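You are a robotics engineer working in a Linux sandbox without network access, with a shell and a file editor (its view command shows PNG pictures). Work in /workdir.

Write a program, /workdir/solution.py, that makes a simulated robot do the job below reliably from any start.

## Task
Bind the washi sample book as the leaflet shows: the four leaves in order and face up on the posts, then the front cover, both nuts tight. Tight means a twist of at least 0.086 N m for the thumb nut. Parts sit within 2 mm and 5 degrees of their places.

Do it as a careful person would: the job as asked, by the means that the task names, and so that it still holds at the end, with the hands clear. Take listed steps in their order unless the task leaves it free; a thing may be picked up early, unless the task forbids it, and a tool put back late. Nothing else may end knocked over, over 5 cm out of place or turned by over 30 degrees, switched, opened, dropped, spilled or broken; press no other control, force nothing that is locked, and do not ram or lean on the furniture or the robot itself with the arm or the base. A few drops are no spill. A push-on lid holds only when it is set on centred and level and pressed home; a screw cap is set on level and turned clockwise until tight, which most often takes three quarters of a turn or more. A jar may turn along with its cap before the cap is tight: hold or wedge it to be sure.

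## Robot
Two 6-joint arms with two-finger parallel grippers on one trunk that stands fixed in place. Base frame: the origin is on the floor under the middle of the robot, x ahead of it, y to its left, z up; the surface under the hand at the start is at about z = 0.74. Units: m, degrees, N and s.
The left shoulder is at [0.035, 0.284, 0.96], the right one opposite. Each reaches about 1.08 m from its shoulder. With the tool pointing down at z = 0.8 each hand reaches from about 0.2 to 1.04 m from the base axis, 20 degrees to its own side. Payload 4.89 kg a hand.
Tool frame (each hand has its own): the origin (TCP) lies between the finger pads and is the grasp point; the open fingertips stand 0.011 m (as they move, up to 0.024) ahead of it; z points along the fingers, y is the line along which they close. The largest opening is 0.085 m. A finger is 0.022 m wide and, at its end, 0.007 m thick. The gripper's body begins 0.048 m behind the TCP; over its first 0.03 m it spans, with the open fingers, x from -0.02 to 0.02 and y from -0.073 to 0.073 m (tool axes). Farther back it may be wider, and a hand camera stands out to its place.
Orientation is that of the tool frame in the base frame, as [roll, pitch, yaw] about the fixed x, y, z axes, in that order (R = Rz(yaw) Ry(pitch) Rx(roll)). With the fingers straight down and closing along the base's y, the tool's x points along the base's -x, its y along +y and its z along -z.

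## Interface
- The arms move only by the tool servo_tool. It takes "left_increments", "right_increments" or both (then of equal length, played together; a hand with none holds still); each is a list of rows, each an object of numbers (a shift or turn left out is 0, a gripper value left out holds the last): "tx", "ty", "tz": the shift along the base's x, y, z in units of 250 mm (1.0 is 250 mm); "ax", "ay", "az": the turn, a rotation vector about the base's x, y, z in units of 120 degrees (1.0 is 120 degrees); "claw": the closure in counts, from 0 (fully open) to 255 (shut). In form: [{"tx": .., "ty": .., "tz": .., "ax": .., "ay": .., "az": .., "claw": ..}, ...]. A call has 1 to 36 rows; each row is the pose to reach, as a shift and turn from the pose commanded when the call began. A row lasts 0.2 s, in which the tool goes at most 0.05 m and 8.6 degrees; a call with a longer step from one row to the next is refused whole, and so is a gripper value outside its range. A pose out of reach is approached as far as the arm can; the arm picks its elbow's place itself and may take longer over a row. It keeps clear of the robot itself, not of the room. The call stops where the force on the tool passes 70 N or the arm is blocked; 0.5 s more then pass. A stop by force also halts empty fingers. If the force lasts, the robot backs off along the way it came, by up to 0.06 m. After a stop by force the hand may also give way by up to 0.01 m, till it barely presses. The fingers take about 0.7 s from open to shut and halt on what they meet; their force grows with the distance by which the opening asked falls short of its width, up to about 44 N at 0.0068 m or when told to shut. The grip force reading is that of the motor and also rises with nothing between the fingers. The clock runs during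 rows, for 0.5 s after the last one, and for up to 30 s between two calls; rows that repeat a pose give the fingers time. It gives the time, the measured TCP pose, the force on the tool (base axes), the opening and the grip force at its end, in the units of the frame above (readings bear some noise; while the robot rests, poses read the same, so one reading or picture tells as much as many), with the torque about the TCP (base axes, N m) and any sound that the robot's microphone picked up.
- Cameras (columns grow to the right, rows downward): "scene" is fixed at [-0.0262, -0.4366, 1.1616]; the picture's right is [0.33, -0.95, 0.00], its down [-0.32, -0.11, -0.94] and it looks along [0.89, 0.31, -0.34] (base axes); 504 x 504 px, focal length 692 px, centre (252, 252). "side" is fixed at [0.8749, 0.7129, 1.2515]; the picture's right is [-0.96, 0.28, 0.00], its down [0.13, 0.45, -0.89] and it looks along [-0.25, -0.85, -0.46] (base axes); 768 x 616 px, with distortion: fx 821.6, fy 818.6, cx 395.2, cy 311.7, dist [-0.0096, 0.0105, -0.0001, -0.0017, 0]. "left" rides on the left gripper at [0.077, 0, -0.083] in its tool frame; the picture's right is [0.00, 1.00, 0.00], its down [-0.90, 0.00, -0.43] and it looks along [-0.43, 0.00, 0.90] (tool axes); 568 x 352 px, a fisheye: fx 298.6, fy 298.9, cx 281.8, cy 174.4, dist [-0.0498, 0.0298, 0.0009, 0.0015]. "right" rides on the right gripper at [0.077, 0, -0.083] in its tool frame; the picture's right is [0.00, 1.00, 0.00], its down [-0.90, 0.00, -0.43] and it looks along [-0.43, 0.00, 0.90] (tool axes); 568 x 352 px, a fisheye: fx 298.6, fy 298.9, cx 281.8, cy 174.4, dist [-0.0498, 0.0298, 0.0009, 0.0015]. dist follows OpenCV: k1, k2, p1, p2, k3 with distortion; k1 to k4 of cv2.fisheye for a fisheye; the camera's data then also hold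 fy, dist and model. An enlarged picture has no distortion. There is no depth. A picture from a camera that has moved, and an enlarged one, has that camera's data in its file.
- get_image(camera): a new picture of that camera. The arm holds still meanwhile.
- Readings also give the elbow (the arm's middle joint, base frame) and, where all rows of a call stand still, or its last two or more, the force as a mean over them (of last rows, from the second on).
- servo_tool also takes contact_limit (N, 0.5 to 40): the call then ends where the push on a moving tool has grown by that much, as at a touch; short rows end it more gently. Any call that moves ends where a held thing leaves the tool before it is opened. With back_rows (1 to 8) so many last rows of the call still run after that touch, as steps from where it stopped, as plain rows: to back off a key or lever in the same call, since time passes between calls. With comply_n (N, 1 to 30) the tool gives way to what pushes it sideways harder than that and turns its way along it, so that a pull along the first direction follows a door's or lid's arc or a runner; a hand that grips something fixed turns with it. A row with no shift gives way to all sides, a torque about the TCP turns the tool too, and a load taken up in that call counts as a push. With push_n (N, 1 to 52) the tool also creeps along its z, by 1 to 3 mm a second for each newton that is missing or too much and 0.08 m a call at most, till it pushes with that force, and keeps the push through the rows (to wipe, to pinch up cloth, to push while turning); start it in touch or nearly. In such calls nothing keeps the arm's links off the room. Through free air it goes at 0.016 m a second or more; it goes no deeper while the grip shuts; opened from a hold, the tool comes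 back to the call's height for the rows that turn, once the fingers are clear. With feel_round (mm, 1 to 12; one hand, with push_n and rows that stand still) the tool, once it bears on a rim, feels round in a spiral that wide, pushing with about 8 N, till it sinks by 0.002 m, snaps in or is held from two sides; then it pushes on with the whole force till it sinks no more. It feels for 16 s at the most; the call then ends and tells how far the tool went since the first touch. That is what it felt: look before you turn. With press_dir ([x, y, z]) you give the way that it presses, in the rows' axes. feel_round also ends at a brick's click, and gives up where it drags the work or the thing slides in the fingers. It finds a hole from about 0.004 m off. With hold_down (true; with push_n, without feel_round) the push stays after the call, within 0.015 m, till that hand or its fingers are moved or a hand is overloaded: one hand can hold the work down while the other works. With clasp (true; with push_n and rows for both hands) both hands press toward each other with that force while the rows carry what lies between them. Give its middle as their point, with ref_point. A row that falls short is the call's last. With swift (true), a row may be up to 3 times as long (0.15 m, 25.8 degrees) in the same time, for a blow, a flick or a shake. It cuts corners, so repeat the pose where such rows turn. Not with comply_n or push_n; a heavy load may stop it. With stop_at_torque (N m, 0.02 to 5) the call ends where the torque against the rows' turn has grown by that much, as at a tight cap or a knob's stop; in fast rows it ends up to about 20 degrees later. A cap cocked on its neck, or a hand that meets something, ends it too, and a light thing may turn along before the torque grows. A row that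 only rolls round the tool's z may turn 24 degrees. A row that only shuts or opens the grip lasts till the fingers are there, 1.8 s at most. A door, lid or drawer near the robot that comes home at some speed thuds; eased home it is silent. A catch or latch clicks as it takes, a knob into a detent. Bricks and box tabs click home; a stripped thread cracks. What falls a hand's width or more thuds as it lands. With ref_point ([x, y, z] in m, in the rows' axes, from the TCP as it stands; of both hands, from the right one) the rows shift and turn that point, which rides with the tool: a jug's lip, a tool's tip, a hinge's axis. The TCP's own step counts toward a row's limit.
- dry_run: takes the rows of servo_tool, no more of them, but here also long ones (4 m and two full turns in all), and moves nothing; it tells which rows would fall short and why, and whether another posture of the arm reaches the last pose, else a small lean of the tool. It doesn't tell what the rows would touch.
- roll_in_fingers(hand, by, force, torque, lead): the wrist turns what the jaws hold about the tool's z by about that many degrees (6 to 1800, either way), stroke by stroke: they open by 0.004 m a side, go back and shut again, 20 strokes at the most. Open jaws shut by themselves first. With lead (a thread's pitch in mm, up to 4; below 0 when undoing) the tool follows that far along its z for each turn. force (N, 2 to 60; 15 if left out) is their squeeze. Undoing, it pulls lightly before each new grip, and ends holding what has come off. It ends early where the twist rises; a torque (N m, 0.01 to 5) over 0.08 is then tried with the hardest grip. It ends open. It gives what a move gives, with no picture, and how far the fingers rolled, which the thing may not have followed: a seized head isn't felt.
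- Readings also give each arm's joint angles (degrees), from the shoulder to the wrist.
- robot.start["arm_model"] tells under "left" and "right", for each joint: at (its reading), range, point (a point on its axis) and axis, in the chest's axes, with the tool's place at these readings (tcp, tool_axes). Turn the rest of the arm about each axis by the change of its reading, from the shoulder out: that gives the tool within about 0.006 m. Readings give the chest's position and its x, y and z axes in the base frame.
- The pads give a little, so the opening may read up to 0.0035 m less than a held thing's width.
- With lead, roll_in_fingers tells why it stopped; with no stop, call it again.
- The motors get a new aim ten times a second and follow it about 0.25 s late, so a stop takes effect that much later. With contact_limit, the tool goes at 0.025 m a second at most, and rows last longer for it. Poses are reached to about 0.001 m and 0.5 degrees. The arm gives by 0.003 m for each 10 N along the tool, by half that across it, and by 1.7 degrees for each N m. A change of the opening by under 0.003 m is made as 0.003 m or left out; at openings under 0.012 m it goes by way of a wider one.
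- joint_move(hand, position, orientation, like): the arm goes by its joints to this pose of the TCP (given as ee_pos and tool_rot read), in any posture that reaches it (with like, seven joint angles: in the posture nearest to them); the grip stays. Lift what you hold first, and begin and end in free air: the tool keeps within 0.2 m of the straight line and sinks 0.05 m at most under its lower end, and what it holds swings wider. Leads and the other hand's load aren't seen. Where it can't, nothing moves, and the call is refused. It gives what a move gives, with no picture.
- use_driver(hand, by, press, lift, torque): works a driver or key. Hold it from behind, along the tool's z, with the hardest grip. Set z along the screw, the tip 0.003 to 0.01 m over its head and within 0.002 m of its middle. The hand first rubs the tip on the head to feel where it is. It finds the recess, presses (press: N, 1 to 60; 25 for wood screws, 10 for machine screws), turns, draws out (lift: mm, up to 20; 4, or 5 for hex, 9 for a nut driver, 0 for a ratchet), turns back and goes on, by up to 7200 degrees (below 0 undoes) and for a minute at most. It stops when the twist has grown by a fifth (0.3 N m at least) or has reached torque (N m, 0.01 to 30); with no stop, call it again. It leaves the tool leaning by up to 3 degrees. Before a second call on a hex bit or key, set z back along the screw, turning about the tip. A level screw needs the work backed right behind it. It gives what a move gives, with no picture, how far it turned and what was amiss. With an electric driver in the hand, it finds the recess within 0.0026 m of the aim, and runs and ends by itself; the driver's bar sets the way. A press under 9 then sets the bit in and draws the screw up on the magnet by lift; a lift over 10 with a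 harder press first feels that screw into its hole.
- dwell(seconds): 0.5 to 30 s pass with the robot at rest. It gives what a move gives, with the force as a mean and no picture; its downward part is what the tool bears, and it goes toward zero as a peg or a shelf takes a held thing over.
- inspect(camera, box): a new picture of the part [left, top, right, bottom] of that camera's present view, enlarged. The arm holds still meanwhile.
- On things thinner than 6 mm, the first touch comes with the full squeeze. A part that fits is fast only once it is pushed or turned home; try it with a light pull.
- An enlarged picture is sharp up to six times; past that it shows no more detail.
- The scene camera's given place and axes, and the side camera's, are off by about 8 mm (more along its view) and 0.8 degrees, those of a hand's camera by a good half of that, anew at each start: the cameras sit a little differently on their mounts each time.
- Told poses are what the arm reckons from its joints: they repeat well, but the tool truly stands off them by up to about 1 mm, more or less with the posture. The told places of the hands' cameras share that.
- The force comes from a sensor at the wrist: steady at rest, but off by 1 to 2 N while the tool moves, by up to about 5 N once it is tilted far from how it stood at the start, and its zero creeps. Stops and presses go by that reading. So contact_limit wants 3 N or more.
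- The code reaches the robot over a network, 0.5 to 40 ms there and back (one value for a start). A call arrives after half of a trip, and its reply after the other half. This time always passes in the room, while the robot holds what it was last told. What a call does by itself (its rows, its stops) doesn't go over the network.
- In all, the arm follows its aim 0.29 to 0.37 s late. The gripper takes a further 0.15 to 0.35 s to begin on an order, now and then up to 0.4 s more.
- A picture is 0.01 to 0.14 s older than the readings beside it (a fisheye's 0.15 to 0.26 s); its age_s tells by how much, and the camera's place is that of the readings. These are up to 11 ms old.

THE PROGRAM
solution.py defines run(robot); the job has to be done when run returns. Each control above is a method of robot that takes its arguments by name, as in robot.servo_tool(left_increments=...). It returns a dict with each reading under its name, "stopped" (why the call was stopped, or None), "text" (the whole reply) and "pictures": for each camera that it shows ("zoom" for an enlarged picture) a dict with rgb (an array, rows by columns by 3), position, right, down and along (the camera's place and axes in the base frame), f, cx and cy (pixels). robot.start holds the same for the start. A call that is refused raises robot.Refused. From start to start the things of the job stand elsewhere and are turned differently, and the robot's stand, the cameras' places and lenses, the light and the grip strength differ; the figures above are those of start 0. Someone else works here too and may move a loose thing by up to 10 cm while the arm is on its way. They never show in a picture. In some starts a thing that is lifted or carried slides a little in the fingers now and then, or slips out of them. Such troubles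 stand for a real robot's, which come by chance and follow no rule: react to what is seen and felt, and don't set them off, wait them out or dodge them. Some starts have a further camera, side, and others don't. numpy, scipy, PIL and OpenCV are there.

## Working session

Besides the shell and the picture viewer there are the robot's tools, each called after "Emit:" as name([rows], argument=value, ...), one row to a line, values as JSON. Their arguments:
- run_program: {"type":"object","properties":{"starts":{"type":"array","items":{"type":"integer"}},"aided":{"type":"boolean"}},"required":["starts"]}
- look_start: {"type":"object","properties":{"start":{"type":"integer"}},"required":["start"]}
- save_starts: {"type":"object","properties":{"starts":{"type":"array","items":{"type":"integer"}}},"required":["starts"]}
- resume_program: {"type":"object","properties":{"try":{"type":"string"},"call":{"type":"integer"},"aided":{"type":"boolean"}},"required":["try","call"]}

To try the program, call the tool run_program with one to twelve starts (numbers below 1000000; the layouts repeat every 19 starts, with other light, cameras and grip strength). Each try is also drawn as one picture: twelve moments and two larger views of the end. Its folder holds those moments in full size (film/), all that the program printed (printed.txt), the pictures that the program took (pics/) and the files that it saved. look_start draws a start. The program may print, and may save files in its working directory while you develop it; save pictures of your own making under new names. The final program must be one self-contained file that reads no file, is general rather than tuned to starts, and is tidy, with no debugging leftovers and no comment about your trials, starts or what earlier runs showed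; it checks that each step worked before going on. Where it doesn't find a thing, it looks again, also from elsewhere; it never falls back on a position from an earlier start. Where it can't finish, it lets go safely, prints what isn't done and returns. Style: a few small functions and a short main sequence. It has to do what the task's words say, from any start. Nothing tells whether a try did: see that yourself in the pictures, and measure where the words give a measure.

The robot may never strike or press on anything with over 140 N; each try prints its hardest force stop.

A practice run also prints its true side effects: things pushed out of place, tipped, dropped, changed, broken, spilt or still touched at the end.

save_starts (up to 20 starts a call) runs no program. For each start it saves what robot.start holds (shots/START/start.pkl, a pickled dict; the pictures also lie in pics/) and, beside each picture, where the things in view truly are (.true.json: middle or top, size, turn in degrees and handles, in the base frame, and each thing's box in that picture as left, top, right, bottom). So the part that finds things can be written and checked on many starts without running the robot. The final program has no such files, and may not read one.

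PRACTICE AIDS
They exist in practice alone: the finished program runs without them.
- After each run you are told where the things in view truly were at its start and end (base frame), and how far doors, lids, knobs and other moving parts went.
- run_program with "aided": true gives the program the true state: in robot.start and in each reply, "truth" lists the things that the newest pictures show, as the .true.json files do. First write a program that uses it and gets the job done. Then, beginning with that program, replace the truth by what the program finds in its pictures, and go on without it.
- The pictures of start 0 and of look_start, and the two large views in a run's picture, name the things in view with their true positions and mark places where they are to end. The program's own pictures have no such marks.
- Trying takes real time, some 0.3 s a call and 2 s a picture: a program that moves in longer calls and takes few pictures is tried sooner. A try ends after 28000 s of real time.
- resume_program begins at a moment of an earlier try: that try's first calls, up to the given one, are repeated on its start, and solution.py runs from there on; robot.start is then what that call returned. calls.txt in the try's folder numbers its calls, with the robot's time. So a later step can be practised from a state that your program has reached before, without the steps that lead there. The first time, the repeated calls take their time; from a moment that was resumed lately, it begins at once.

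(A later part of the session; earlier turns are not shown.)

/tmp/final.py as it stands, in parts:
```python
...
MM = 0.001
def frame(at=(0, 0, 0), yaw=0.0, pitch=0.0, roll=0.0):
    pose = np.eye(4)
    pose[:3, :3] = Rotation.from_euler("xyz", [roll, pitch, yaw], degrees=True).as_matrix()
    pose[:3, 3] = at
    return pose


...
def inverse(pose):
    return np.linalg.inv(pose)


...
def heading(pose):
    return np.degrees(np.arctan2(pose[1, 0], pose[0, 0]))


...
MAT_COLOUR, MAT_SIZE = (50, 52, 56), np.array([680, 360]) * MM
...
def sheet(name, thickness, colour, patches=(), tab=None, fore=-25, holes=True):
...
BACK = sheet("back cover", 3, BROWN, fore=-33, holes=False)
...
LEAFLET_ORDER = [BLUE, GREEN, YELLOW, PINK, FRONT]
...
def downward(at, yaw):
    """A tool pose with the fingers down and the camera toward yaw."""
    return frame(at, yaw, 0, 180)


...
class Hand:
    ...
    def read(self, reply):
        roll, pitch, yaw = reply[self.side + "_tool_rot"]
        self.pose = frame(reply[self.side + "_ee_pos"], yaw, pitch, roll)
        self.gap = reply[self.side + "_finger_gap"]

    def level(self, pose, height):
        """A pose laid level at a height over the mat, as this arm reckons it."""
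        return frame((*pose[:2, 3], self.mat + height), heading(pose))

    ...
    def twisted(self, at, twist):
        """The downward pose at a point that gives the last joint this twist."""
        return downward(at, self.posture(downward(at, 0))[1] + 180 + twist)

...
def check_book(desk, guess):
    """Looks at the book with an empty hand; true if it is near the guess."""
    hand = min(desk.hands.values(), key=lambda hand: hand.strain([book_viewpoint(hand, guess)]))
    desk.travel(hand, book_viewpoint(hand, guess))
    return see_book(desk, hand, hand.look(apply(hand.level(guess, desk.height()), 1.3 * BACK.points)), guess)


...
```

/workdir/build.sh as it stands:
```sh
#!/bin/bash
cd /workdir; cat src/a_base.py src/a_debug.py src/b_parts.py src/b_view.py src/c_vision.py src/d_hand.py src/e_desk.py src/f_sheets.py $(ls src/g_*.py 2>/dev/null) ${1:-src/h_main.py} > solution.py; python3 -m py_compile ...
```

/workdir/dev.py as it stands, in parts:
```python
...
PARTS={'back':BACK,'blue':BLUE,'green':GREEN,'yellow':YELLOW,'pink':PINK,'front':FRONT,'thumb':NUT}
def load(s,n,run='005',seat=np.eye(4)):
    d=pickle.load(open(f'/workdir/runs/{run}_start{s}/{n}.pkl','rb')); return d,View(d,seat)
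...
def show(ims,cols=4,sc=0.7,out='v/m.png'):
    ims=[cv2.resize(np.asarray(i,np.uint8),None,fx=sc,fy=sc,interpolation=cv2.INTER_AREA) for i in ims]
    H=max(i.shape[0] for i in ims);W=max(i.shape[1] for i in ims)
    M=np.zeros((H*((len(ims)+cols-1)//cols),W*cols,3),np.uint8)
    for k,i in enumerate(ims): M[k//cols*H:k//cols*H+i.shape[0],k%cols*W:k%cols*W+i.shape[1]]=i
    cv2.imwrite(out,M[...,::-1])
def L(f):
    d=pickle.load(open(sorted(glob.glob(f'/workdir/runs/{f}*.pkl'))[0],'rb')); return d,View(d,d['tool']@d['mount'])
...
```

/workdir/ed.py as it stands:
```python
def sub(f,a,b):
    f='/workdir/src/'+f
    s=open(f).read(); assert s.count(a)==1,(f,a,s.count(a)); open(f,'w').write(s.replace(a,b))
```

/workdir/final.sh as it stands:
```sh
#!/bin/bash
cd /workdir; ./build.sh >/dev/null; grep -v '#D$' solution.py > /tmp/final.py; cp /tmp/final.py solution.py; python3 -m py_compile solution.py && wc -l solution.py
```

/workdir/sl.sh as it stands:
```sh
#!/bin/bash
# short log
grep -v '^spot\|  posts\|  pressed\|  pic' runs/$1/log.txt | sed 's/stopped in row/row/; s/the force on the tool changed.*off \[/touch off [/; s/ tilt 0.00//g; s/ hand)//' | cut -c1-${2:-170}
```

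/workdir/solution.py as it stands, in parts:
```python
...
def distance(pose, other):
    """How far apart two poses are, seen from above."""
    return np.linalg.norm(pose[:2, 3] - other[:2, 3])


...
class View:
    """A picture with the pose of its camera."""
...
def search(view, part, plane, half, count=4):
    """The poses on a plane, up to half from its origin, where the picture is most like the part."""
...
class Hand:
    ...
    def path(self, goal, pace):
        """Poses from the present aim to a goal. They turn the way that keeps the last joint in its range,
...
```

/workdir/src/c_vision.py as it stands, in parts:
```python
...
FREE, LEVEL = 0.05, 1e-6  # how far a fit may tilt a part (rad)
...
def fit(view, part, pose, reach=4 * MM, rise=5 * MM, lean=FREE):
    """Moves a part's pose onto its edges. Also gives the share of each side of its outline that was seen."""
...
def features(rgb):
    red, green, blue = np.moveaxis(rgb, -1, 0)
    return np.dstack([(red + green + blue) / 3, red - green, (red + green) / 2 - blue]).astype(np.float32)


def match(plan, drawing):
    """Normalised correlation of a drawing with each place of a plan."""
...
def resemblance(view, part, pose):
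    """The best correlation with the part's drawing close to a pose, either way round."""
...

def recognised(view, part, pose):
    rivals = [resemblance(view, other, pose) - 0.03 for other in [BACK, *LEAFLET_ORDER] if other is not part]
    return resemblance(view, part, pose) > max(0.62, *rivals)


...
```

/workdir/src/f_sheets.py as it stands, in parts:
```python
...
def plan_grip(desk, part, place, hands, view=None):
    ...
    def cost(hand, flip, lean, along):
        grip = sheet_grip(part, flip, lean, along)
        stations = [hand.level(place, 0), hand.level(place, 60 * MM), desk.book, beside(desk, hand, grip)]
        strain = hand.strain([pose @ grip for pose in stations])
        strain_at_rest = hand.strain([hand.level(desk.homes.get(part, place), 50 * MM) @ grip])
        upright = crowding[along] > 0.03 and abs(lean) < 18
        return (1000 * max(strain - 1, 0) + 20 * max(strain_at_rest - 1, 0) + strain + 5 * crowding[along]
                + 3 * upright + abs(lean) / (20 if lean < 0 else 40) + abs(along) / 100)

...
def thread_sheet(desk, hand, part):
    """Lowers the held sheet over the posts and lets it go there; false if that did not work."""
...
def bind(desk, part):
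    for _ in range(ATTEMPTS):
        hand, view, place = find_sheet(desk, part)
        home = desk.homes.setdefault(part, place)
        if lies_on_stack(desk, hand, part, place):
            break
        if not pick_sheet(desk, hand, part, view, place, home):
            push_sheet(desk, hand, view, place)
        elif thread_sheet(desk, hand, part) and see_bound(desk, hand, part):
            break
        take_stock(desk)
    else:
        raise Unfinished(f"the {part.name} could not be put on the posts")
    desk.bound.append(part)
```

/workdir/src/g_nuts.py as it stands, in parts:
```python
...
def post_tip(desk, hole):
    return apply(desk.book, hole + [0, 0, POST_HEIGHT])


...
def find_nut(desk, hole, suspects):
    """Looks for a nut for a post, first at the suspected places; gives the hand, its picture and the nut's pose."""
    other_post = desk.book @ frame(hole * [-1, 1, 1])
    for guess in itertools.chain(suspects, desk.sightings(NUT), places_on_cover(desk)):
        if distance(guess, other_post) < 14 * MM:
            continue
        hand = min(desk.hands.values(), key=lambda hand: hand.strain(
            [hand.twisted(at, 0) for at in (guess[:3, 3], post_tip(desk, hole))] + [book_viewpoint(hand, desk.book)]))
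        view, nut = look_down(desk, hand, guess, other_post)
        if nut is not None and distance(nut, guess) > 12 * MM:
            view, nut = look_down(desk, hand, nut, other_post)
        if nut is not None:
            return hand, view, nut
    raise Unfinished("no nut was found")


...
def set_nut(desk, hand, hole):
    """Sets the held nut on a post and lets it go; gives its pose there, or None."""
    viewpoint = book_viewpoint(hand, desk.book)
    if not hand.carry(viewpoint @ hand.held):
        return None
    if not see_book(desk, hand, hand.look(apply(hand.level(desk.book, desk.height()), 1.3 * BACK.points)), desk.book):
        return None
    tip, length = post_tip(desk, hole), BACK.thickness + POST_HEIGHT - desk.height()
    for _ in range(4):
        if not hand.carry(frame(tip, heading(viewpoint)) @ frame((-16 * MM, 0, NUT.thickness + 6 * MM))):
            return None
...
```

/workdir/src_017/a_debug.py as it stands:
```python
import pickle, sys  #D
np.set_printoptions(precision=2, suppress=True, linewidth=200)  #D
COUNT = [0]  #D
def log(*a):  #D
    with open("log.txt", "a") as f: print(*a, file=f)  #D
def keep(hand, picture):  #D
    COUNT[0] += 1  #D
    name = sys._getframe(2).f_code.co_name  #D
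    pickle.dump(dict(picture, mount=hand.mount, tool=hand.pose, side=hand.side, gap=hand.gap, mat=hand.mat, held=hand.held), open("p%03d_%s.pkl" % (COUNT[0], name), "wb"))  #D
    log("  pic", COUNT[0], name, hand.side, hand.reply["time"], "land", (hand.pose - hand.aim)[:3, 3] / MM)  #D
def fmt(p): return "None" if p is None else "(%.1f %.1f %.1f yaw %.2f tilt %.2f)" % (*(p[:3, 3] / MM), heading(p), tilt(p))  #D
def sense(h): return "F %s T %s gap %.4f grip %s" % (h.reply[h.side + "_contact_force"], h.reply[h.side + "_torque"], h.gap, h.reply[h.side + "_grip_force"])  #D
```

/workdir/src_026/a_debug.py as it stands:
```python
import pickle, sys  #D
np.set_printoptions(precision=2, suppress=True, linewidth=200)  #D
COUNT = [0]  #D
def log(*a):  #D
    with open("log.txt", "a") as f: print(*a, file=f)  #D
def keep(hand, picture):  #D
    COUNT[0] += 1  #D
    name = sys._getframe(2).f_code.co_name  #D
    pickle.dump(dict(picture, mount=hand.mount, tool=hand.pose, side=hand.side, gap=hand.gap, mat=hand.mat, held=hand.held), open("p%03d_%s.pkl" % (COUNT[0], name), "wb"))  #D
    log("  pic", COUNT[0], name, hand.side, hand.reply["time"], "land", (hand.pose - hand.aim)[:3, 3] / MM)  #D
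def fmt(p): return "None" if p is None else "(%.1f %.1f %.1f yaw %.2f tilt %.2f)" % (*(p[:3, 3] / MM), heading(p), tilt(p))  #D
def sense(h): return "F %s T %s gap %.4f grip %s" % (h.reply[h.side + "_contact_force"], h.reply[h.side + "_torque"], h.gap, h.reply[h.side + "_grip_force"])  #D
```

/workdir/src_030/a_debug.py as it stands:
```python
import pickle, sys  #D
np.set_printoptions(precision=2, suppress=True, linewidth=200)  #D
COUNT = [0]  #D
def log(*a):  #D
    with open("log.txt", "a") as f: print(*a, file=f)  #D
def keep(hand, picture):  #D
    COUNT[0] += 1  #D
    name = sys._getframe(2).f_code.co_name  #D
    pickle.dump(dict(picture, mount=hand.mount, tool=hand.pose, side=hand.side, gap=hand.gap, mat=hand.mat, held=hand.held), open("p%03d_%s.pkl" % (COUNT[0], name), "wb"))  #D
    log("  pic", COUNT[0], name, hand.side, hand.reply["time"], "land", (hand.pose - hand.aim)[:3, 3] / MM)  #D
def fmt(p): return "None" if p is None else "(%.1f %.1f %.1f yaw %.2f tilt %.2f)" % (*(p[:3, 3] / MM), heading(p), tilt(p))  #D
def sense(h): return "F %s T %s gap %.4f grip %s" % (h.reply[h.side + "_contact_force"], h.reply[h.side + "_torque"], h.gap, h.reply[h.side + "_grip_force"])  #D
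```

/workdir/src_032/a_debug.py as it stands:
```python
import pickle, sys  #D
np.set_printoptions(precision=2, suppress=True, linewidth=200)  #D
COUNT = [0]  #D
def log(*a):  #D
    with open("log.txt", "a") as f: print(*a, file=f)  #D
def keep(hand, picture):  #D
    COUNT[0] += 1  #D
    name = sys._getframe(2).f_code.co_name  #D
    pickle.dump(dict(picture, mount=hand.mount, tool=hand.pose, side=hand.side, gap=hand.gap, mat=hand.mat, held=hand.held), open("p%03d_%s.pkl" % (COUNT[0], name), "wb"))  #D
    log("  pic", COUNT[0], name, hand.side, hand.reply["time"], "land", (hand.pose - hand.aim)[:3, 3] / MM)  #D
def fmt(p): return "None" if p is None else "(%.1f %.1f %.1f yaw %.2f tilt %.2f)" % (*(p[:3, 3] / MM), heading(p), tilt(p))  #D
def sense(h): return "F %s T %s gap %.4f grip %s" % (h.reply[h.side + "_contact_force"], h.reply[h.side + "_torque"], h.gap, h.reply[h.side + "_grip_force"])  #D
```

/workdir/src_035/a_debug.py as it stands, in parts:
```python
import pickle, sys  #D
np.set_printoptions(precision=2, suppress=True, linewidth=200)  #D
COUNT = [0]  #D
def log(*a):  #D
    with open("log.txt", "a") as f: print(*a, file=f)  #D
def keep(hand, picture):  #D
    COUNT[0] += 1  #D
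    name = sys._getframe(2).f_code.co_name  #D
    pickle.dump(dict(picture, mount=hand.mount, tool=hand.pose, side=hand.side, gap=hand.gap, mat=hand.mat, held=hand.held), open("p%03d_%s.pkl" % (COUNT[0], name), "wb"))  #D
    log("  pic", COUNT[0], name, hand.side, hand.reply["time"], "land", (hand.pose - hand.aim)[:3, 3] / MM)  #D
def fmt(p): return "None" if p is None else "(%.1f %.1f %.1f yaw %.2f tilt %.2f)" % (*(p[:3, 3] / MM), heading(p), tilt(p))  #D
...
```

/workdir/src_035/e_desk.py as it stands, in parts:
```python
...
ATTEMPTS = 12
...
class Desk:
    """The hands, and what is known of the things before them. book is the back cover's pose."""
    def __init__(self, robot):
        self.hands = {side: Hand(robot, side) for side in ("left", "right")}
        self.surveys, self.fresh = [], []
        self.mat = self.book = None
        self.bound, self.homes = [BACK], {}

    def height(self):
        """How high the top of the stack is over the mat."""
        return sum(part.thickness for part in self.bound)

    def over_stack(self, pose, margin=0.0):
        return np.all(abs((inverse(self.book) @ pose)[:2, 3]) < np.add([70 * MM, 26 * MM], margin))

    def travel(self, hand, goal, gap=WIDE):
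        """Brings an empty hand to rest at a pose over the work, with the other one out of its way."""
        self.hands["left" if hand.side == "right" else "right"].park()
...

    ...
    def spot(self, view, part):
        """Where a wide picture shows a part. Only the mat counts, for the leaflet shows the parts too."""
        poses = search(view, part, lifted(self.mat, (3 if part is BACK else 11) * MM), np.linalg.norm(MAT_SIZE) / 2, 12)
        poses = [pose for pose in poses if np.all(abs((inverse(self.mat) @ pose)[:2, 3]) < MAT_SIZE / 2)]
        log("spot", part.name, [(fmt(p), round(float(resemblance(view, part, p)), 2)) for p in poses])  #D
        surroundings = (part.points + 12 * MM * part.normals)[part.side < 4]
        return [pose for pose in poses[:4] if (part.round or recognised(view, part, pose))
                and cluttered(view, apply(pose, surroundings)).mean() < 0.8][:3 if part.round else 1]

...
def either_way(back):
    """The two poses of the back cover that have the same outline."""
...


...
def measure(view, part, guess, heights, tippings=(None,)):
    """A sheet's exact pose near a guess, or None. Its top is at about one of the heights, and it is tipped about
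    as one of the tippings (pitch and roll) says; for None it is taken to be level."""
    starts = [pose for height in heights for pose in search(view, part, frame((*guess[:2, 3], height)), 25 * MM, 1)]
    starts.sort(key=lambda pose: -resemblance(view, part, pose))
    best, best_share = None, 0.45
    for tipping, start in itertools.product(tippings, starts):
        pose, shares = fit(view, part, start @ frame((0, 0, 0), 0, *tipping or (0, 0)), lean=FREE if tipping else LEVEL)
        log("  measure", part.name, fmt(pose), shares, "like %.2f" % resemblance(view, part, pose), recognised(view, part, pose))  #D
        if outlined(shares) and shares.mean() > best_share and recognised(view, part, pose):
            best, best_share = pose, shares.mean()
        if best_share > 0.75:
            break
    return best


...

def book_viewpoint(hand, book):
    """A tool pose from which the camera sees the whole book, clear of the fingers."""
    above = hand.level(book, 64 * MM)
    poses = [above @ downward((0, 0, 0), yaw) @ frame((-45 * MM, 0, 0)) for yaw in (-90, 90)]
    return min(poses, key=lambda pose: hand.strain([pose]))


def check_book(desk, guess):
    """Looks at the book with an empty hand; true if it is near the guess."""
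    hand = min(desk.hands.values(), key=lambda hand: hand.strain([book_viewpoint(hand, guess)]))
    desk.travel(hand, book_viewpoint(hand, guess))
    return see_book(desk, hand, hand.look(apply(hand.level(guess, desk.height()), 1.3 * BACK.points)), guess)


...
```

```bash
cd /workdir && ./sl.sh 037_start49 170 | sed -n 22,62p; ls runs/037_start49/*.pkl | sed -n 9,24p | xargs -n1 basename | tr '\n' ' '; cat > t14.py <<'E'
from dev import *
fs=sorted(glob.glob('/workdir/runs/037_start49/p*thread_sheet.pkl'))[:3]+sorted(glob.glob('/workdir/runs/037_start49/p*check_book.pkl'))[:1]
show([pickle.load(open(f,'rb'))['rgb'] for f in fs],4,0.75)
E
python3 t14.py
```

```text
  book (647.1 -60.4 751.0 yaw 138.06) -> (646.3 -62.0 750.7 yaw 137.68)
held (0.5 -0.1 16.3 yaw 0.01 tilt 0.40) -> (0.4 -0.2 16.6 yaw 0.10 tilt 0.55)
   aim [ 0.14 -0.37 -0.62] yaw -0.12
lowered 14.2 F [0.1, 0.0, 0.3] T [-0.02, 0.02, 0.03] gap 0.0500 grip 17.6
  measure blue leaf (646.9 -61.8 752.9 yaw 137.74) [1.   0.97 1.   1.   0.75 0.75] like 0.88 True
on stack? (-0.4 -0.6 -0.0 yaw 0.06)
mat (607.6 -91.9 747.9 yaw 45.00)
mat (607.6 -91.9 748.0 yaw 45.00)
preplan green leaf right 0 0 -13 0.95 [0 0 0 0 0]
  measure green leaf (541.1 -326.8 764.2 yaw -138.53 tilt 0.09) [1.   0.98 1.   1.   0.83 1.  ] like 0.85 True
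on stack? (-100.5 266.6 9.2 yaw 83.79)
preplan green leaf right 0 0 -13 0.95 [0 0 0 0 0]
gripped sheet 0.0 F [0.2, 0.2, 0.4] T [-0.02, 0.04, 0.03] gap 0.0500 grip 17.1
  measure green leaf (703.2 -8.5 785.1 yaw 137.51 tilt 0.12) [0.86 0.84 1.   0.83 1.   0.75] like 0.60 False
  measure green leaf (703.1 -8.6 785.2 yaw 137.51 tilt 1.52) [0.84 0.81 1.   0.46 0.75 0.67] like 0.59 False
  measure green leaf (703.2 -8.4 785.1 yaw 137.51 tilt 0.25) [0.9  0.81 1.   0.83 1.   0.67] like 0.60 False
  measure green leaf (703.2 -8.5 785.1 yaw 137.51 tilt 0.12) [0.86 0.84 1.   0.83 1.   0.67] like 0.60 False
  measure green leaf (703.2 -8.5 785.1 yaw 137.51 tilt 0.12) [0.87 0.84 1.   0.83 1.   0.67] like 0.60 False
RECOVER
   STOP right 126.8 row 16 (right: touch off [0.02 0.28 0.32] F [-0.5, 0.7, 0.4] T [-0.04, -0.04, 0.0] gap 0.0500 grip 16.9
  measure blue leaf (647.5 -60.7 753.4 yaw 138.11) [1.   1.   1.   1.   0.5  0.58] like 0.86 True
  post [-0.45  0.45  0.  ] margin 2.25
  post [-0.3  0.3  0. ] margin 1.95
  book (646.3 -62.0 750.7 yaw 137.68) -> (647.2 -60.3 751.4 yaw 138.11)
mat (609.6 -87.7 747.9 yaw 44.00)
mat (609.6 -87.7 748.0 yaw 44.00)
mat (609.6 -87.7 747.9 yaw 44.00)
preplan green leaf right 0 0 -13 0.95 [0 0 0 0 0]
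  measure green leaf (540.5 -326.6 764.4 yaw -138.84 tilt 0.06) [1.   0.98 1.   1.   0.92 1.  ] like 0.85 True
on stack? (-98.4 269.5 9.4 yaw 83.05)
preplan green leaf right 0 0 -13 0.95 [0 0 0 0 0]
gripped sheet 0.0 F [-0.1, 0.2, 0.1] T [-0.02, 0.01, 0.02] gap 0.0500 grip 16.8
  measure green leaf (703.6 -5.9 784.6 yaw 137.98 tilt 0.40) [0.9  0.83 1.   0.75 0.92 0.67] like 0.60 False
  measure green leaf (703.5 -6.1 784.7 yaw 137.97 tilt 1.75) [0.86 0.81 1.   0.5  0.75 0.67] like 0.60 False
  measure green leaf (703.7 -5.9 784.5 yaw 137.98 tilt 0.69) [0.9  0.83 1.   1.   0.92 0.75] like 0.60 False
  measure green leaf (703.6 -5.9 784.6 yaw 137.98 tilt 0.39) [0.9  0.83 1.   0.75 0.92 0.75] like 0.60 False
  measure green leaf (703.6 -5.9 784.6 yaw 137.98 tilt 0.40) [0.9  0.83 1.   0.75 0.92 0.67] like 0.60 False
RECOVER
   STOP right 188.8 row 16 (right: touch off [-0.46  0.3   0.38] F [0.0, -0.2, 0.6] T [0.05, -0.02, 0.01] gap 0.0500 grip 17.4
  measure blue leaf (647.6 -60.8 753.5 yaw 138.14) [1.   1.   1.   1.   0.58 0.58] like 0.86 True
  post [-0.55  0.45  0.  ] margin 2.22
p009_find_sheet.pkl p010_thread_sheet.pkl p011_see_bound.pkl p012_survey.pkl p013_survey.pkl p014_find_sheet.pkl p015_thread_sheet.pkl p016_check_book.pkl p017_survey.pkl p018_survey.pkl p019_survey.pkl p020_find_sheet.pkl p021_thread_sheet.pkl p022_check_book.pkl p023_survey.pkl p024_survey.pkl 
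```

View /workdir/v/m.png

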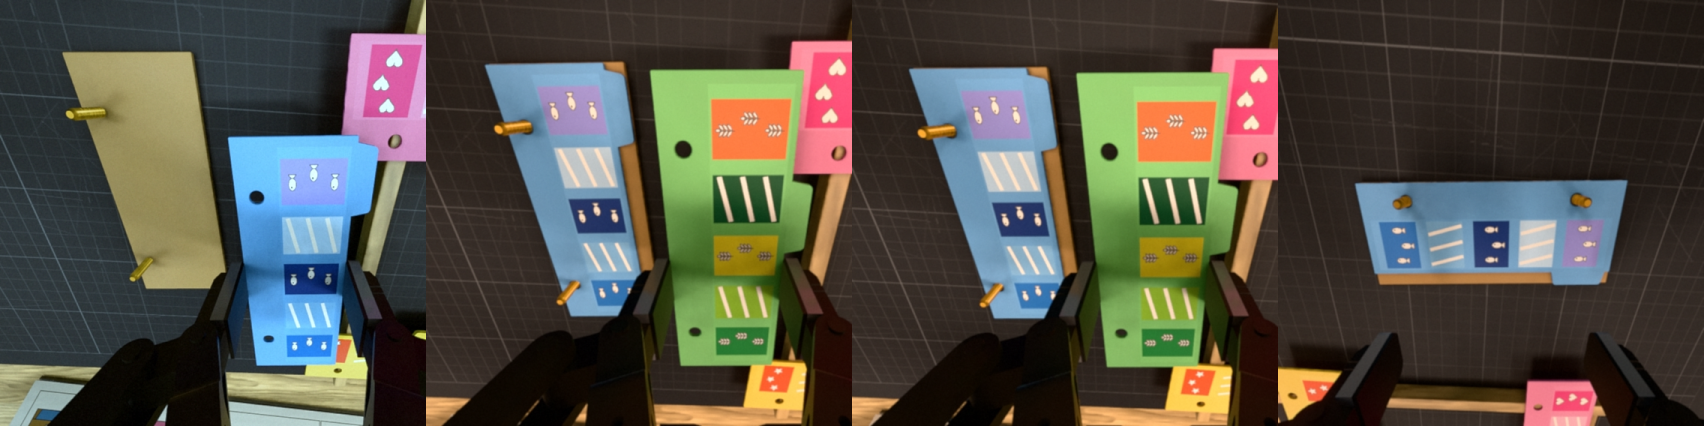

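```bash
cd /workdir && cat > t15.py <<'E'
import glob,re,collections,numpy as np
S=collections.defaultdict(list); SP=collections.defaultdict(list)
for f in sorted(glob.glob('/workdir/runs/03[0-7]_*/log.txt')):
    ctx=None; best={}
    for l in list(open(f))+['  pic 0 end']:
        if l.startswith('  pic'):
            for k,v in best.items(): S[k].append(v+(f.split('/')[-2],pic))
            best={}; pic=l.split()[1]; ctx=l.split()[2]
        m=re.match(r'  measure (\w+) \w+ \(.*?\) \[(.*?)\] like (\S+) (\w+)',l)
        if m:
            sh=np.array(m[2].split(),float)
            if np.sort(sh[:4])[1]>0.5 and sh.mean()>0.6:
                k=(ctx,m[1]); v=(float(m[3]),m[4],round(sh.mean(),2))
                if k not in best or v[2]>best[k][2]: best[k]=v
for k in sorted(S):
    v=sorted(S[k]); a=np.array([x[0] for x in v])
    print(k,len(v),'p5 %.2f med %.2f'%(np.percentile(a,5),np.median(a)),'rej',sum(x[1]=='False' for x in v),[(x[0],x[1][0],x[3][1:3]+'_'+x[3][9:],x[4]) for x in v[:3]])
E
python3 t15.py
```

```text
('calibrate', 'back') 294 p5 0.92 med 0.96 rej 0 [(0.84, 'T', '34_16', '4'), (0.87, 'T', '34_16', '3'), (0.89, 'T', '30_26', '7')]
('check_book', 'back') 27 p5 0.73 med 0.96 rej 0 [(0.69, 'T', '32_46', '10'), (0.71, 'T', '32_46', '13'), (0.78, 'T', '31_33', '19')]
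('check_book', 'blue') 18 p5 0.85 med 0.86 rej 0 [(0.84, 'T', '32_46', '20'), (0.85, 'T', '33_14', '20'), (0.86, 'T', '37_49', '16')]
('check_book', 'front') 45 p5 0.80 med 0.85 rej 0 [(0.79, 'T', '32_47', '58'), (0.79, 'T', '32_47', '39'), (0.8, 'T', '31_31', '57')]
('check_book', 'green') 13 p5 0.55 med 0.86 rej 3 [(0.53, 'F', '35_1', '32'), (0.57, 'F', '34_7', '25'), (0.58, 'F', '33_7', '32')]
('check_book', 'pink') 24 p5 0.82 med 0.88 rej 1 [(0.64, 'F', '35_9', '49'), (0.82, 'T', '33_7', '55'), (0.85, 'T', '34_12', '61')]
('check_book', 'yellow') 38 p5 0.53 med 0.91 rej 11 [(0.53, 'F', '32_33', '44'), (0.53, 'F', '32_33', '48'), (0.53, 'F', '32_33', '36')]
('find_sheet', 'blue') 103 p5 0.78 med 0.90 rej 0 [(0.76, 'T', '35_0', '22'), (0.77, 'T', '34_16', '9'), (0.77, 'T', '32_46', '12')]
('find_sheet', 'front') 85 p5 0.83 med 0.86 rej 0 [(0.77, 'T', '35_0', '73'), (0.78, 'T', '33_10', '53'), (0.8, 'T', '34_16', '52')]
('find_sheet', 'green') 98 p5 0.80 med 0.85 rej 0 [(0.72, 'T', '35_1', '25'), (0.74, 'T', '34_0', '28'), (0.76, 'T', '34_5', '26')]
('find_sheet', 'pink') 111 p5 0.68 med 0.88 rej 0 [(0.63, 'T', '32_33', '35'), (0.63, 'T', '32_33', '39'), (0.63, 'T', '32_33', '51')]
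('find_sheet', 'yellow') 88 p5 0.83 med 0.89 rej 0 [(0.8, 'T', '35_0', '45'), (0.82, 'T', '35_0', '55'), (0.83, 'T', '33_14', '26')]
('see_bound', 'blue') 48 p5 0.84 med 0.86 rej 0 [(0.83, 'T', '30_26', '14'), (0.84, 'T', '32_46', '18'), (0.84, 'T', '32_43', '11')]
('see_bound', 'front') 45 p5 0.84 med 0.87 rej 0 [(0.84, 'T', '34_0', '59'), (0.84, 'T', '31_30', '32'), (0.84, 'T', '35_0', '78')]
('see_bound', 'green') 46 p5 0.85 med 0.87 rej 0 [(0.83, 'T', '32_43', '16'), (0.84, 'T', '35_0', '44'), (0.85, 'T', '31_28', '14')]
('see_bound', 'pink') 47 p5 0.86 med 0.88 rej 0 [(0.78, 'T', '34_16', '51'), (0.86, 'T', '34_12', '56'), (0.86, 'T', '31_35', '22')]
('see_bound', 'yellow') 45 p5 0.89 med 0.91 rej 0 [(0.8, 'T', '35_1', '41'), (0.86, 'T', '34_0', '43'), (0.89, 'T', '32_43', '19')]
('set_nut', 'front') 62 p5 0.83 med 0.86 rej 0 [(0.81, 'T', '32_47', '45'), (0.82, 'T', '31_34', '47'), (0.83, 'T', '32_41', '44')]
('thread_sheet', 'back') 62 p5 0.86 med 0.89 rej 0 [(0.8, 'T', '35_9', '16'), (0.85, 'T', '32_48', '14'), (0.85, 'T', '33_3', '18')]
('thread_sheet', 'blue') 112 p5 0.76 med 0.84 rej 0 [(0.72, 'T', '31_30', '10'), (0.73, 'T', '37_49', '10'), (0.74, 'T', '32_45', '10')]
('thread_sheet', 'front') 49 p5 0.74 med 0.84 rej 0 [(0.71, 'T', '30_23', '31'), (0.74, 'T', '31_29', '22'), (0.74, 'T', '31_35', '29')]
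('thread_sheet', 'green') 118 p5 0.60 med 0.83 rej 12 [(0.59, 'F', '37_49', '27'), (0.6, 'F', '37_49', '39'), (0.6, 'F', '37_49', '81')]
('thread_sheet', 'pink') 102 p5 0.76 med 0.84 rej 0 [(0.7, 'T', '35_5', '55'), (0.72, 'T', '32_38', '33'), (0.73, 'T', '34_16', '50')]
('thread_sheet', 'yellow') 108 p5 0.75 med 0.88 rej 3 [(0.51, 'F', '32_33', '32'), (0.52, 'F', '32_33', '47'), (0.53, 'F', '32_33', '40')]
```

```bash
cd /workdir && grep "spot green\|pic.*survey" runs/037_start49/log.txt | head -16 | cut -c1-170; cat > t16.py <<'E'
from dev import *
import re,collections
from multiprocessing import Pool
def res2(view, part, pose, blank):
    step=2*MM
    drawing = features(part.drawing(step))
    plan = view.plan(pose, part.extent[0] + 4 * step, step)
    ticks=(np.arange(len(plan))-len(plan)//2)*step
    if blank:
        plan[:,abs(ticks)>71*MM]=MAT_COLOUR; plan[(ticks>26*MM)|(ticks<blank*MM)]=MAT_COLOUR
    plan = features(plan)[(len(plan) - len(drawing)) // 2 - 4:][:len(drawing) + 8]
    return max(match(plan, drawing).max(), match(plan[::-1, ::-1].copy(), drawing).max())
def job(f):
    run=f.split('/')[-2]; out=[]; seen=set()
    for l in open(f):
        if l.startswith('  pic'): pic=int(l.split()[1]); ctx=l.split()[2]
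        m=re.match(r'  measure (\w+) \w+ \((\S+) (\S+) (\S+) yaw (\S+) tilt (\S+)\) \[(.*?)\] like (\S+) (\w+)',l)
        if m and ctx!='calibrate':
            sh=np.array(m[7].split(),float)
            if np.sort(sh[:4])[1]>0.5 and sh.mean()>0.45 and float(m[6])<2.5 and (pic,m[1]) not in seen:
                seen.add((pic,m[1])); d,v=L('%s/p%03d'%(run,pic)); P=PARTS[m[1]]
                pose=frame(np.array([m[2],m[3],m[4]],float)*MM,float(m[5]))
                r=[]
                for b in (0,-34):
                    r+= [res2(v,P,pose,b), max(res2(v,o,pose,b) for o in [BACK,*LEAFLET_ORDER] if o is not P)]
                out.append((ctx,m[1],run,pic,m[9],*r))
    return out
if __name__=='__main__':
    R=sum(Pool(6).map(job,sorted(glob.glob('/workdir/runs/03[0-7]_*/log.txt'))),[])
    pickle.dump(R,open('/tmp/R.pkl','wb'))
    G=collections.defaultdict(list)
    for r in R: G[(r[0] if r[0]=='thread_sheet' else 'other',r[1],r[4])].append(r)
    for k in sorted(G):
        a=np.array([r[5:] for r in G[k]])
        print(k,len(a),'old min %.2f max %.2f margin min %.2f max %.2f | new min %.2f max %.2f margin min %.2f max %.2f'%(a[:,0].min(),a[:,0].max(),(a[:,0]-a[:,1]).min(),(a[:,0]-a[:,1]).max(),a[:,2].min(),a[:,2].max(),(a[:,2]-a[:,3]).min(),(a[:,2]-a[:,3]).max()))
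E
OMP_NUM_THREADS=1 timeout 560 python3 t16.py
```

```text
  pic 1 survey left 5.2 land [-0.1  0.7 -0.1]
  pic 8 survey right 57.1 land [-0.2  0.2  0.2]
spot green leaf [('(541.6 -330.0 759.0 yaw -140.00 tilt 0.00)', 0.53), ('(645.8 -54.1 759.0 yaw -40.00 tilt 0.00)', 0.51), ('(476.9 -264.8 759.0 yaw 50.00 tilt 0.00)', 0.
  pic 12 survey left 94.2 land [0.1 0.  0.7]
spot green leaf [('(853.6 -32.5 758.9 yaw -135.00 tilt 0.00)', 0.55)]
  pic 13 survey right 101.2 land [-0.1  0.3 -0.3]
spot green leaf [('(544.2 -329.1 759.0 yaw -140.00 tilt 0.00)', 0.84), ('(477.6 -260.9 759.0 yaw 50.00 tilt 0.00)', 0.49), ('(857.9 -28.3 759.0 yaw -135.00 tilt 0.00)', 0
  pic 17 survey left 143.1 land [-0.1 -0.3 -0.2]
spot green leaf [('(852.3 -36.8 758.9 yaw -136.00 tilt 0.00)', 0.52)]
  pic 18 survey right 151.1 land [-0.8  0.3  0.4]
spot green leaf [('(861.0 -28.4 759.0 yaw -136.00 tilt 0.00)', 0.5)]
  pic 19 survey left 158.9 land [-0.2 -1.   0.5]
spot green leaf [('(537.0 -331.8 758.9 yaw -141.00 tilt 0.00)', 0.79), ('(852.4 -32.5 758.9 yaw -136.00 tilt 0.00)', 0.54), ('(475.2 -265.1 758.9 yaw 49.00 tilt 0.00)', 0
  pic 23 survey right 199.9 land [-0.4  0.2 -0.2]
spot green leaf [('(541.7 -328.0 759.0 yaw -141.00 tilt 0.00)', 0.54), ('(475.2 -265.1 759.0 yaw 49.00 tilt 0.00)', 0.49)]
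  pic 24 survey left 207.6 land [ 0.  -0.7  0.2]
('other', 'back', 'True') 27 old min 0.69 max 0.98 margin min 0.11 max 0.18 | new min 0.78 max 0.98 margin min 0.13 max 0.17
('other', 'blue', 'True') 147 old min 0.74 max 0.95 margin min 0.30 max 0.58 | new min 0.82 max 0.96 margin min 0.24 max 0.58
('other', 'front', 'True') 249 old min 0.73 max 0.96 margin min 0.07 max 0.25 | new min 0.73 max 0.96 margin min 0.02 max 0.25
('other', 'green', 'False') 4 old min 0.51 max 0.58 margin min -0.32 max 0.23 | new min 0.56 max 0.77 margin min -0.30 max 0.32
('other', 'green', 'True') 136 old min 0.72 max 0.94 margin min 0.26 max 0.40 | new min 0.84 max 0.95 margin min 0.21 max 0.44
('other', 'pink', 'False') 1 old min 0.64 max 0.64 margin min -0.20 max -0.20 | new min 0.62 max 0.62 margin min -0.22 max -0.22
('other', 'pink', 'True') 154 old min 0.63 max 0.94 margin min 0.07 max 0.25 | new min 0.77 max 0.96 margin min 0.07 max 0.25
('other', 'yellow', 'False') 11 old min 0.53 max 0.53 margin min -0.33 max -0.33 | new min 0.53 max 0.54 margin min -0.33 max -0.33
('other', 'yellow', 'True') 142 old min 0.75 max 0.93 margin min 0.05 max 0.17 | new min 0.74 max 0.95 margin min 0.04 max 0.18
('thread_sheet', 'back', 'True') 62 old min 0.80 max 0.92 margin min 0.08 max 0.15 | new min 0.86 max 0.94 margin min 0.07 max 0.15
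('thread_sheet', 'blue', 'False') 1 old min 0.55 max 0.55 margin min 0.28 max 0.28 | new min 0.53 max 0.53 margin min 0.26 max 0.26
('thread_sheet', 'blue', 'True') 111 old min 0.72 max 0.89 margin min 0.41 max 0.55 | new min 0.81 max 0.95 margin min 0.38 max 0.56
('thread_sheet', 'front', 'True') 47 old min 0.71 max 0.91 margin min 0.17 max 0.26 | new min 0.88 max 0.95 margin min 0.17 max 0.28
('thread_sheet', 'green', 'False') 12 old min 0.59 max 0.60 margin min 0.31 max 0.33 | new min 0.75 max 0.77 margin min 0.26 max 0.27
('thread_sheet', 'green', 'True') 105 old min 0.62 max 0.88 margin min 0.29 max 0.39 | new min 0.81 max 0.93 margin min 0.23 max 0.46
('thread_sheet', 'pink', 'True') 103 old min 0.70 max 0.89 margin min 0.11 max 0.26 | new min 0.78 max 0.95 margin min 0.11 max 0.27
('thread_sheet', 'yellow', 'False') 3 old min 0.51 max 0.53 margin min -0.34 max -0.34 | new min 0.53 max 0.54 margin min -0.33 max -0.33
('thread_sheet', 'yellow', 'True') 105 old min 0.70 max 0.92 margin min 0.06 max 0.18 | new min 0.80 max 0.95 margin min 0.01 max 0.18
```

```bash
cd /workdir && cat > t14.py <<'E'
from dev import *
R=pickle.load(open('/tmp/R.pkl','rb')); ims=[]
for r in R:
    if r[4]=='False' and r[5]-r[6]>-0.03 and r[2]!='037_start49':
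        print(r[:5],np.round(r[5:],2)); ims.append(L('%s/p%03d'%(r[2],r[3]))[0]['rgb'])
        T=open('/workdir/runs/%s/log.txt'%r[2]).read().split('  pic %d '%r[3])[1].split('  pic ')[0]; print('\n'.join(l[:130] for l in T.split('\n')[1:9]))
show(ims,4,0.7)
E
python3 t14.py
```

```text
('thread_sheet', 'blue', '032_start40', 13, 'False') [0.55 0.28 0.53 0.26]
  measure blue leaf (715.3 -77.6 784.6 yaw -6.90 tilt 1.33) [0.59 0.55 0.   1.   1.   0.  ] like 0.55 False
  measure blue leaf (715.3 -76.1 786.2 yaw -6.90 tilt 14.48) [0.64 0.52 0.   0.25 0.08 0.  ] like 0.55 False
  measure blue leaf (714.5 -78.2 789.4 yaw -6.88 tilt 12.66) [0.55 0.56 0.   0.46 0.   0.  ] like 0.53 False
  measure blue leaf (715.3 -77.6 784.7 yaw -6.90 tilt 1.36) [0.59 0.55 0.   1.   1.   0.  ] like 0.55 False
  measure blue leaf (715.3 -77.6 784.6 yaw -6.90 tilt 1.33) [0.59 0.55 0.   1.   1.   0.  ] like 0.55 False
RECOVER
   STOP left 116.3 stopped in row 14 (left hand): the force on the tool changed by as much as was asked; the commanded pose now l 

('check_book', 'green', '035_start1', 32, 'False') [0.53 0.3  0.77 0.46]
  measure green leaf (686.1 43.8 754.5 yaw -108.64 tilt 0.00) [0.33 0.98 1.   1.   0.5  0.5 ] like 0.53 False
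```

View /workdir/v/m.png

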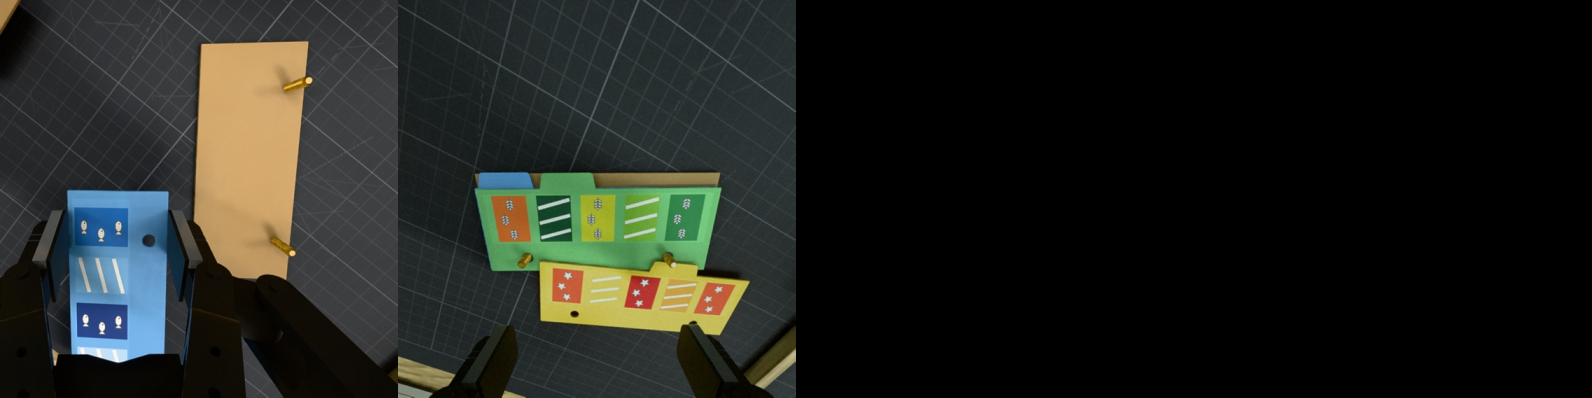

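```bash
cd /workdir && cp -r src src_036 && python3 - <<'E'
from ed import sub
sub('c_vision.py','''def recognised(view, part, pose):
''','''def recognised(view, part, pose, least=0.45):
    """Whether the picture is enough like a sheet at a pose, and not clearly more like another sheet."""
''')
sub('c_vision.py','max(0.62, *rivals)','max(least, *rivals)')
sub('e_desk.py','(part.round or recognised(view, part, pose))','(part.round or recognised(view, part, pose, 0.62))')
sub('e_desk.py','''    starts.sort(key=lambda pose: -resemblance(view, part, pose))
''','''    starts.sort(key=lambda pose: -resemblance(view, part, pose))
    starts.append(frame((*guess[:2, 3], heights[0]), heading(guess)))
''')
sub('e_desk.py','''        self.bound, self.homes = [BACK], {}
''','''        self.bound, self.homes = [BACK], {}
        self.setbacks = 0

    def attempts(self):
        for self.setbacks in range(ATTEMPTS):
            yield

    def shunned(self, *ways):
        """Which of some ways to avoid for now, so that what has failed twice is tried differently."""
        return [None, *ways][self.setbacks // 2 % (len(ways) + 1)]
''')
sub('e_desk.py','''def book_viewpoint(hand, book):
    """A tool pose from which the camera sees the whole book, clear of the fingers."""
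    above = hand.level(book, 64 * MM)
    poses = [above @ downward((0, 0, 0), yaw) @ frame((-45 * MM, 0, 0)) for yaw in (-90, 90)]
    return min(poses, key=lambda pose: hand.strain([pose]))
''','''def book_viewpoint(desk, hand, book):
    """A tool pose from which the camera sees the whole book, clear of the fingers."""
    def cost(yaw):
        strain = hand.strain([poses[yaw]])
        return strain if strain > 0.96 or yaw == desk.shunned(*poses) else strain - 1

    above = hand.level(book, 64 * MM)
    poses = {yaw: above @ downward((0, 0, 0), yaw) @ frame((-45 * MM, 0, 0)) for yaw in (-90, 90)}
    return poses[min(poses, key=cost)]
''')
sub('e_desk.py','''hand.strain([book_viewpoint(hand, guess)]))
    desk.travel(hand, book_viewpoint(hand, guess))''','''hand.strain([book_viewpoint(desk, hand, guess)]))
    desk.travel(hand, book_viewpoint(desk, hand, guess))''')
sub('g_nuts.py','''        hand = min(desk.hands.values(), key=lambda hand: hand.strain(
            [hand.twisted(at, 0) for at in (guess[:3, 3], post_tip(desk, hole))] + [book_viewpoint(hand, desk.book)]))
''','''        stations = guess[:3, 3], post_tip(desk, hole)
        hand = min(desk.hands.values(), key=lambda hand: hand.strain(
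            [book_viewpoint(desk, hand, desk.book), *(hand.twisted(at, 0) for at in stations)]))
''')
sub('g_nuts.py','viewpoint = book_viewpoint(hand, desk.book)','viewpoint = book_viewpoint(desk, hand, desk.book)')
sub('g_nuts.py','for _ in range(ATTEMPTS):','for _ in desk.attempts():')
sub('f_sheets.py','for _ in range(ATTEMPTS):','for _ in desk.attempts():')
sub('f_sheets.py','''                + 3 * upright + abs(lean)''','''                + 3 * upright + (flip == desk.shunned(0, 180)) + abs(lean)''')
E
grep -n -A14 "def cost(hand, flip" src/f_sheets.py; cat > e8.py <<'E'
FORCE=[]
def attempts(self):
    k=2+2*(int(abs(self.book[0,3])*1e3)//3%2) if not FORCE else FORCE[0]
    FORCE[:]=[6-k]
    for self.setbacks in range(k,k+ATTEMPTS): yield
Desk.attempts=attempts
E
cat src/h_main.py >> e8.py; ./build.sh
```

```text
32:    def cost(hand, flip, lean, along):
33-        grip = sheet_grip(part, flip, lean, along)
34-        stations = [hand.level(place, 0), hand.level(place, 60 * MM), desk.book, beside(desk, hand, grip)]
35-        strain = hand.strain([pose @ grip for pose in stations])
36-        strain_at_rest = hand.strain([hand.level(desk.homes.get(part, place), 50 * MM) @ grip])
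37-        upright = crowding[along] > 0.03 and abs(lean) < 18
38-        return (1000 * max(strain - 1, 0) + 20 * max(strain_at_rest - 1, 0) + strain + 5 * crowding[along]
39-                + 3 * upright + (flip == desk.shunned(0, 180)) + abs(lean) / (20 if lean < 0 else 40) + abs(along) / 100)
40-
41-    spots = [along for along in range(-52, 53, 13) if part.tab is None or abs(along - part.tab) > 29]
42-    crowding = {along: lack_of_room(desk, hands[0], view, place, along) if view else 0 for along in spots}
43-    choices = itertools.product(hands, (0, 180), range(-30, 31, 6), spots)
44-    hand, *grip = min(choices, key=lambda choice: cost(*choice))
45-    log("plan" if view else "preplan", part.name, hand.side, *grip, "%.2f" % cost(hand, *grip), np.array(list(crowding.values())))  #D
46-    return hand, sheet_grip(part, *grip)
1208 solution.py
```

```bash
cd /workdir && python3 - <<'E'
from ed import sub
sub('e_desk.py','''        for self.setbacks in range(ATTEMPTS):
            yield
''','''        """Counts the attempts at one step of the job."""
        for count in range(ATTEMPTS):
            self.setbacks = count
            yield count
''')
sub('f_sheets.py','''        return (1000 * max(strain - 1, 0) + 20 * max(strain_at_rest - 1, 0) + strain + 5 * crowding[along]
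                + 3 * upright + (flip == desk.shunned(0, 180)) + abs(lean) / (20 if lean < 0 else 40) + abs(along) / 100)
''','''        return (1000 * max(strain - 1, 0) + 20 * max(strain_at_rest - 1, 0) + strain
                + 5 * crowding[along] + 3 * upright + (flip == desk.shunned(0, 180))
                + abs(lean) / (20 if lean < 0 else 40) + abs(along) / 100)
''')
E
./final.sh; cp solution.py /tmp/sol_final.py; cat > t17.py <<'E'
import sys,pickle,glob,re,collections; sys.path.insert(0,'/tmp')
from sol_final import *
from multiprocessing import Pool
ALL=[BACK,*LEAFLET_ORDER]; N={p.name.split()[0]:p for p in ALL}
R=[r for r in pickle.load(open('/tmp/R.pkl','rb')) if r[0] in('see_bound','check_book','thread_sheet') and r[4]=='True']
def job(r):
    rng=np.random.default_rng(r[3])
    d=pickle.load(open(glob.glob('/workdir/runs/%s/p%03d*'%(r[2],r[3]))[0],'rb')); v=View(d,d['tool']@d['mount']); P=N[r[1]]
    T=open('/workdir/runs/%s/log.txt'%r[2]).read().split('  pic %d '%r[3])[1].split('  pic ')[0]
    m=re.search(r'  measure %s \w+ \((\S+) (\S+) (\S+) yaw (\S+) tilt (\S+)\)'%r[1],T)
    pose=frame(np.array([m[1],m[2],m[3]],float)*MM,float(m[4])); out=[]
    if float(m[5])>0.01: return out
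    k=ALL.index(P)
    for o in ALL[k+1:k+2]+ALL[max(k-1,0):k]:
        out.append(('wrong id',P.name,o.name,measure(v,o,pose,[pose[2,3]]) is not None))
    g=pose@frame((rng.choice([-1,1])*rng.uniform(20,65)*MM,rng.normal()*1.5*MM,0),rng.normal())
    f=measure(v,P,g,[pose[2,3]])
    bad=f is not None and min(distance(f,q) for q in (either_way(pose) if P is BACK else [pose]))>1.5*MM
    out.append(('shifted',P.name,'',bad))
    return out
if __name__=='__main__':
    O=sum(Pool(6).map(job,R),[])
    print(len(O),collections.Counter(o for o in O if o[3]))
E
OMP_NUM_THREADS=1 timeout 570 python3 t17.py
```

```text
1168 solution.py
1826 Counter({('wrong id', 'back cover', 'blue leaf', True): 7, ('wrong id', 'pink leaf', 'front cover', True): 2, ('wrong id', 'blue leaf', 'green leaf', True): 1})
```

```bash
cd /workdir && python3 - <<'E'
s=open('t17.py').read()
s=s.replace("""        out.append(('wrong id',P.name,o.name,measure(v,o,pose,[pose[2,3]]) is not None))""","""        f=measure(v,o,pose,[pose[2,3]])
        if f is not None: print(r[:4],o.name,'off',np.round((inverse(pose)@f)[:3,3]/MM,1),'like %.2f'%resemblance(v,o,f),'true %.2f'%resemblance(v,P,f),np.round(fit(v,o,f,lean=LEVEL)[1],2),flush=True)""")
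s=s.replace("and r[4]=='True']","and r[4]=='True' and r[1] in('back','pink','blue')]")
open('t18.py','w').write(s)
E
OMP_NUM_THREADS=1 timeout 570 python3 t18.py
```

```text
('check_book', 'back', '031_start33', 16) blue leaf off [ 13.9 -59.5  -0.9] like 0.81 true 0.06 [1.   1.   1.   1.   0.58 1.  ]
('check_book', 'back', '031_start33', 19) blue leaf off [ 14.5 -59.3  -0.9] like 0.81 true 0.06 [1.   1.   1.   1.   0.58 0.92]
('check_book', 'back', '031_start33', 22) blue leaf off [ 14.2 -59.   -0.9] like 0.80 true 0.07 [1.   1.   1.   1.   0.75 1.  ]
('check_book', 'back', '031_start33', 25) blue leaf off [ 13.3 -61.6  -0.9] like 0.82 true 0.04 [1.   1.   1.   1.   0.67 1.  ]
('check_book', 'back', '031_start33', 28) blue leaf off [ 11.4 -66.5  -0.8] like 0.86 true 0.12 [1.   1.   1.   1.   0.75 1.  ]
('check_book', 'back', '032_start33', 10) blue leaf off [ 32.3 -61.   -0.1] like 0.79 true 0.05 [1.   0.8  0.   1.   0.5  0.17]
('check_book', 'back', '032_start29', 13) blue leaf off [ 19.4 -76.5  -0.6] like 0.85 true 0.11 [1.   0.91 0.62 1.   1.   1.  ]
('check_book', 'blue', '032_start46', 20) green leaf off [ -4.9 -77.2  -2.7] like 0.92 true 0.50 [1.   0.02 1.   1.   1.   0.92]
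('check_book', 'pink', '034_start16', 60) front cover off [ 20.2 -74.1  -9.3] like 0.80 true 0.62 [1.   0.83 0.67 1.   0.83 1.  ]
('check_book', 'pink', '035_start17', 64) front cover off [-20.2 -78.9  -8.4] like 0.88 true 0.65 [1.   0.87 1.   0.62 1.   1.  ]
324 Counter()
```

```bash
cd /workdir && ./build.sh e8.py
```

```text
1217 solution.py
```

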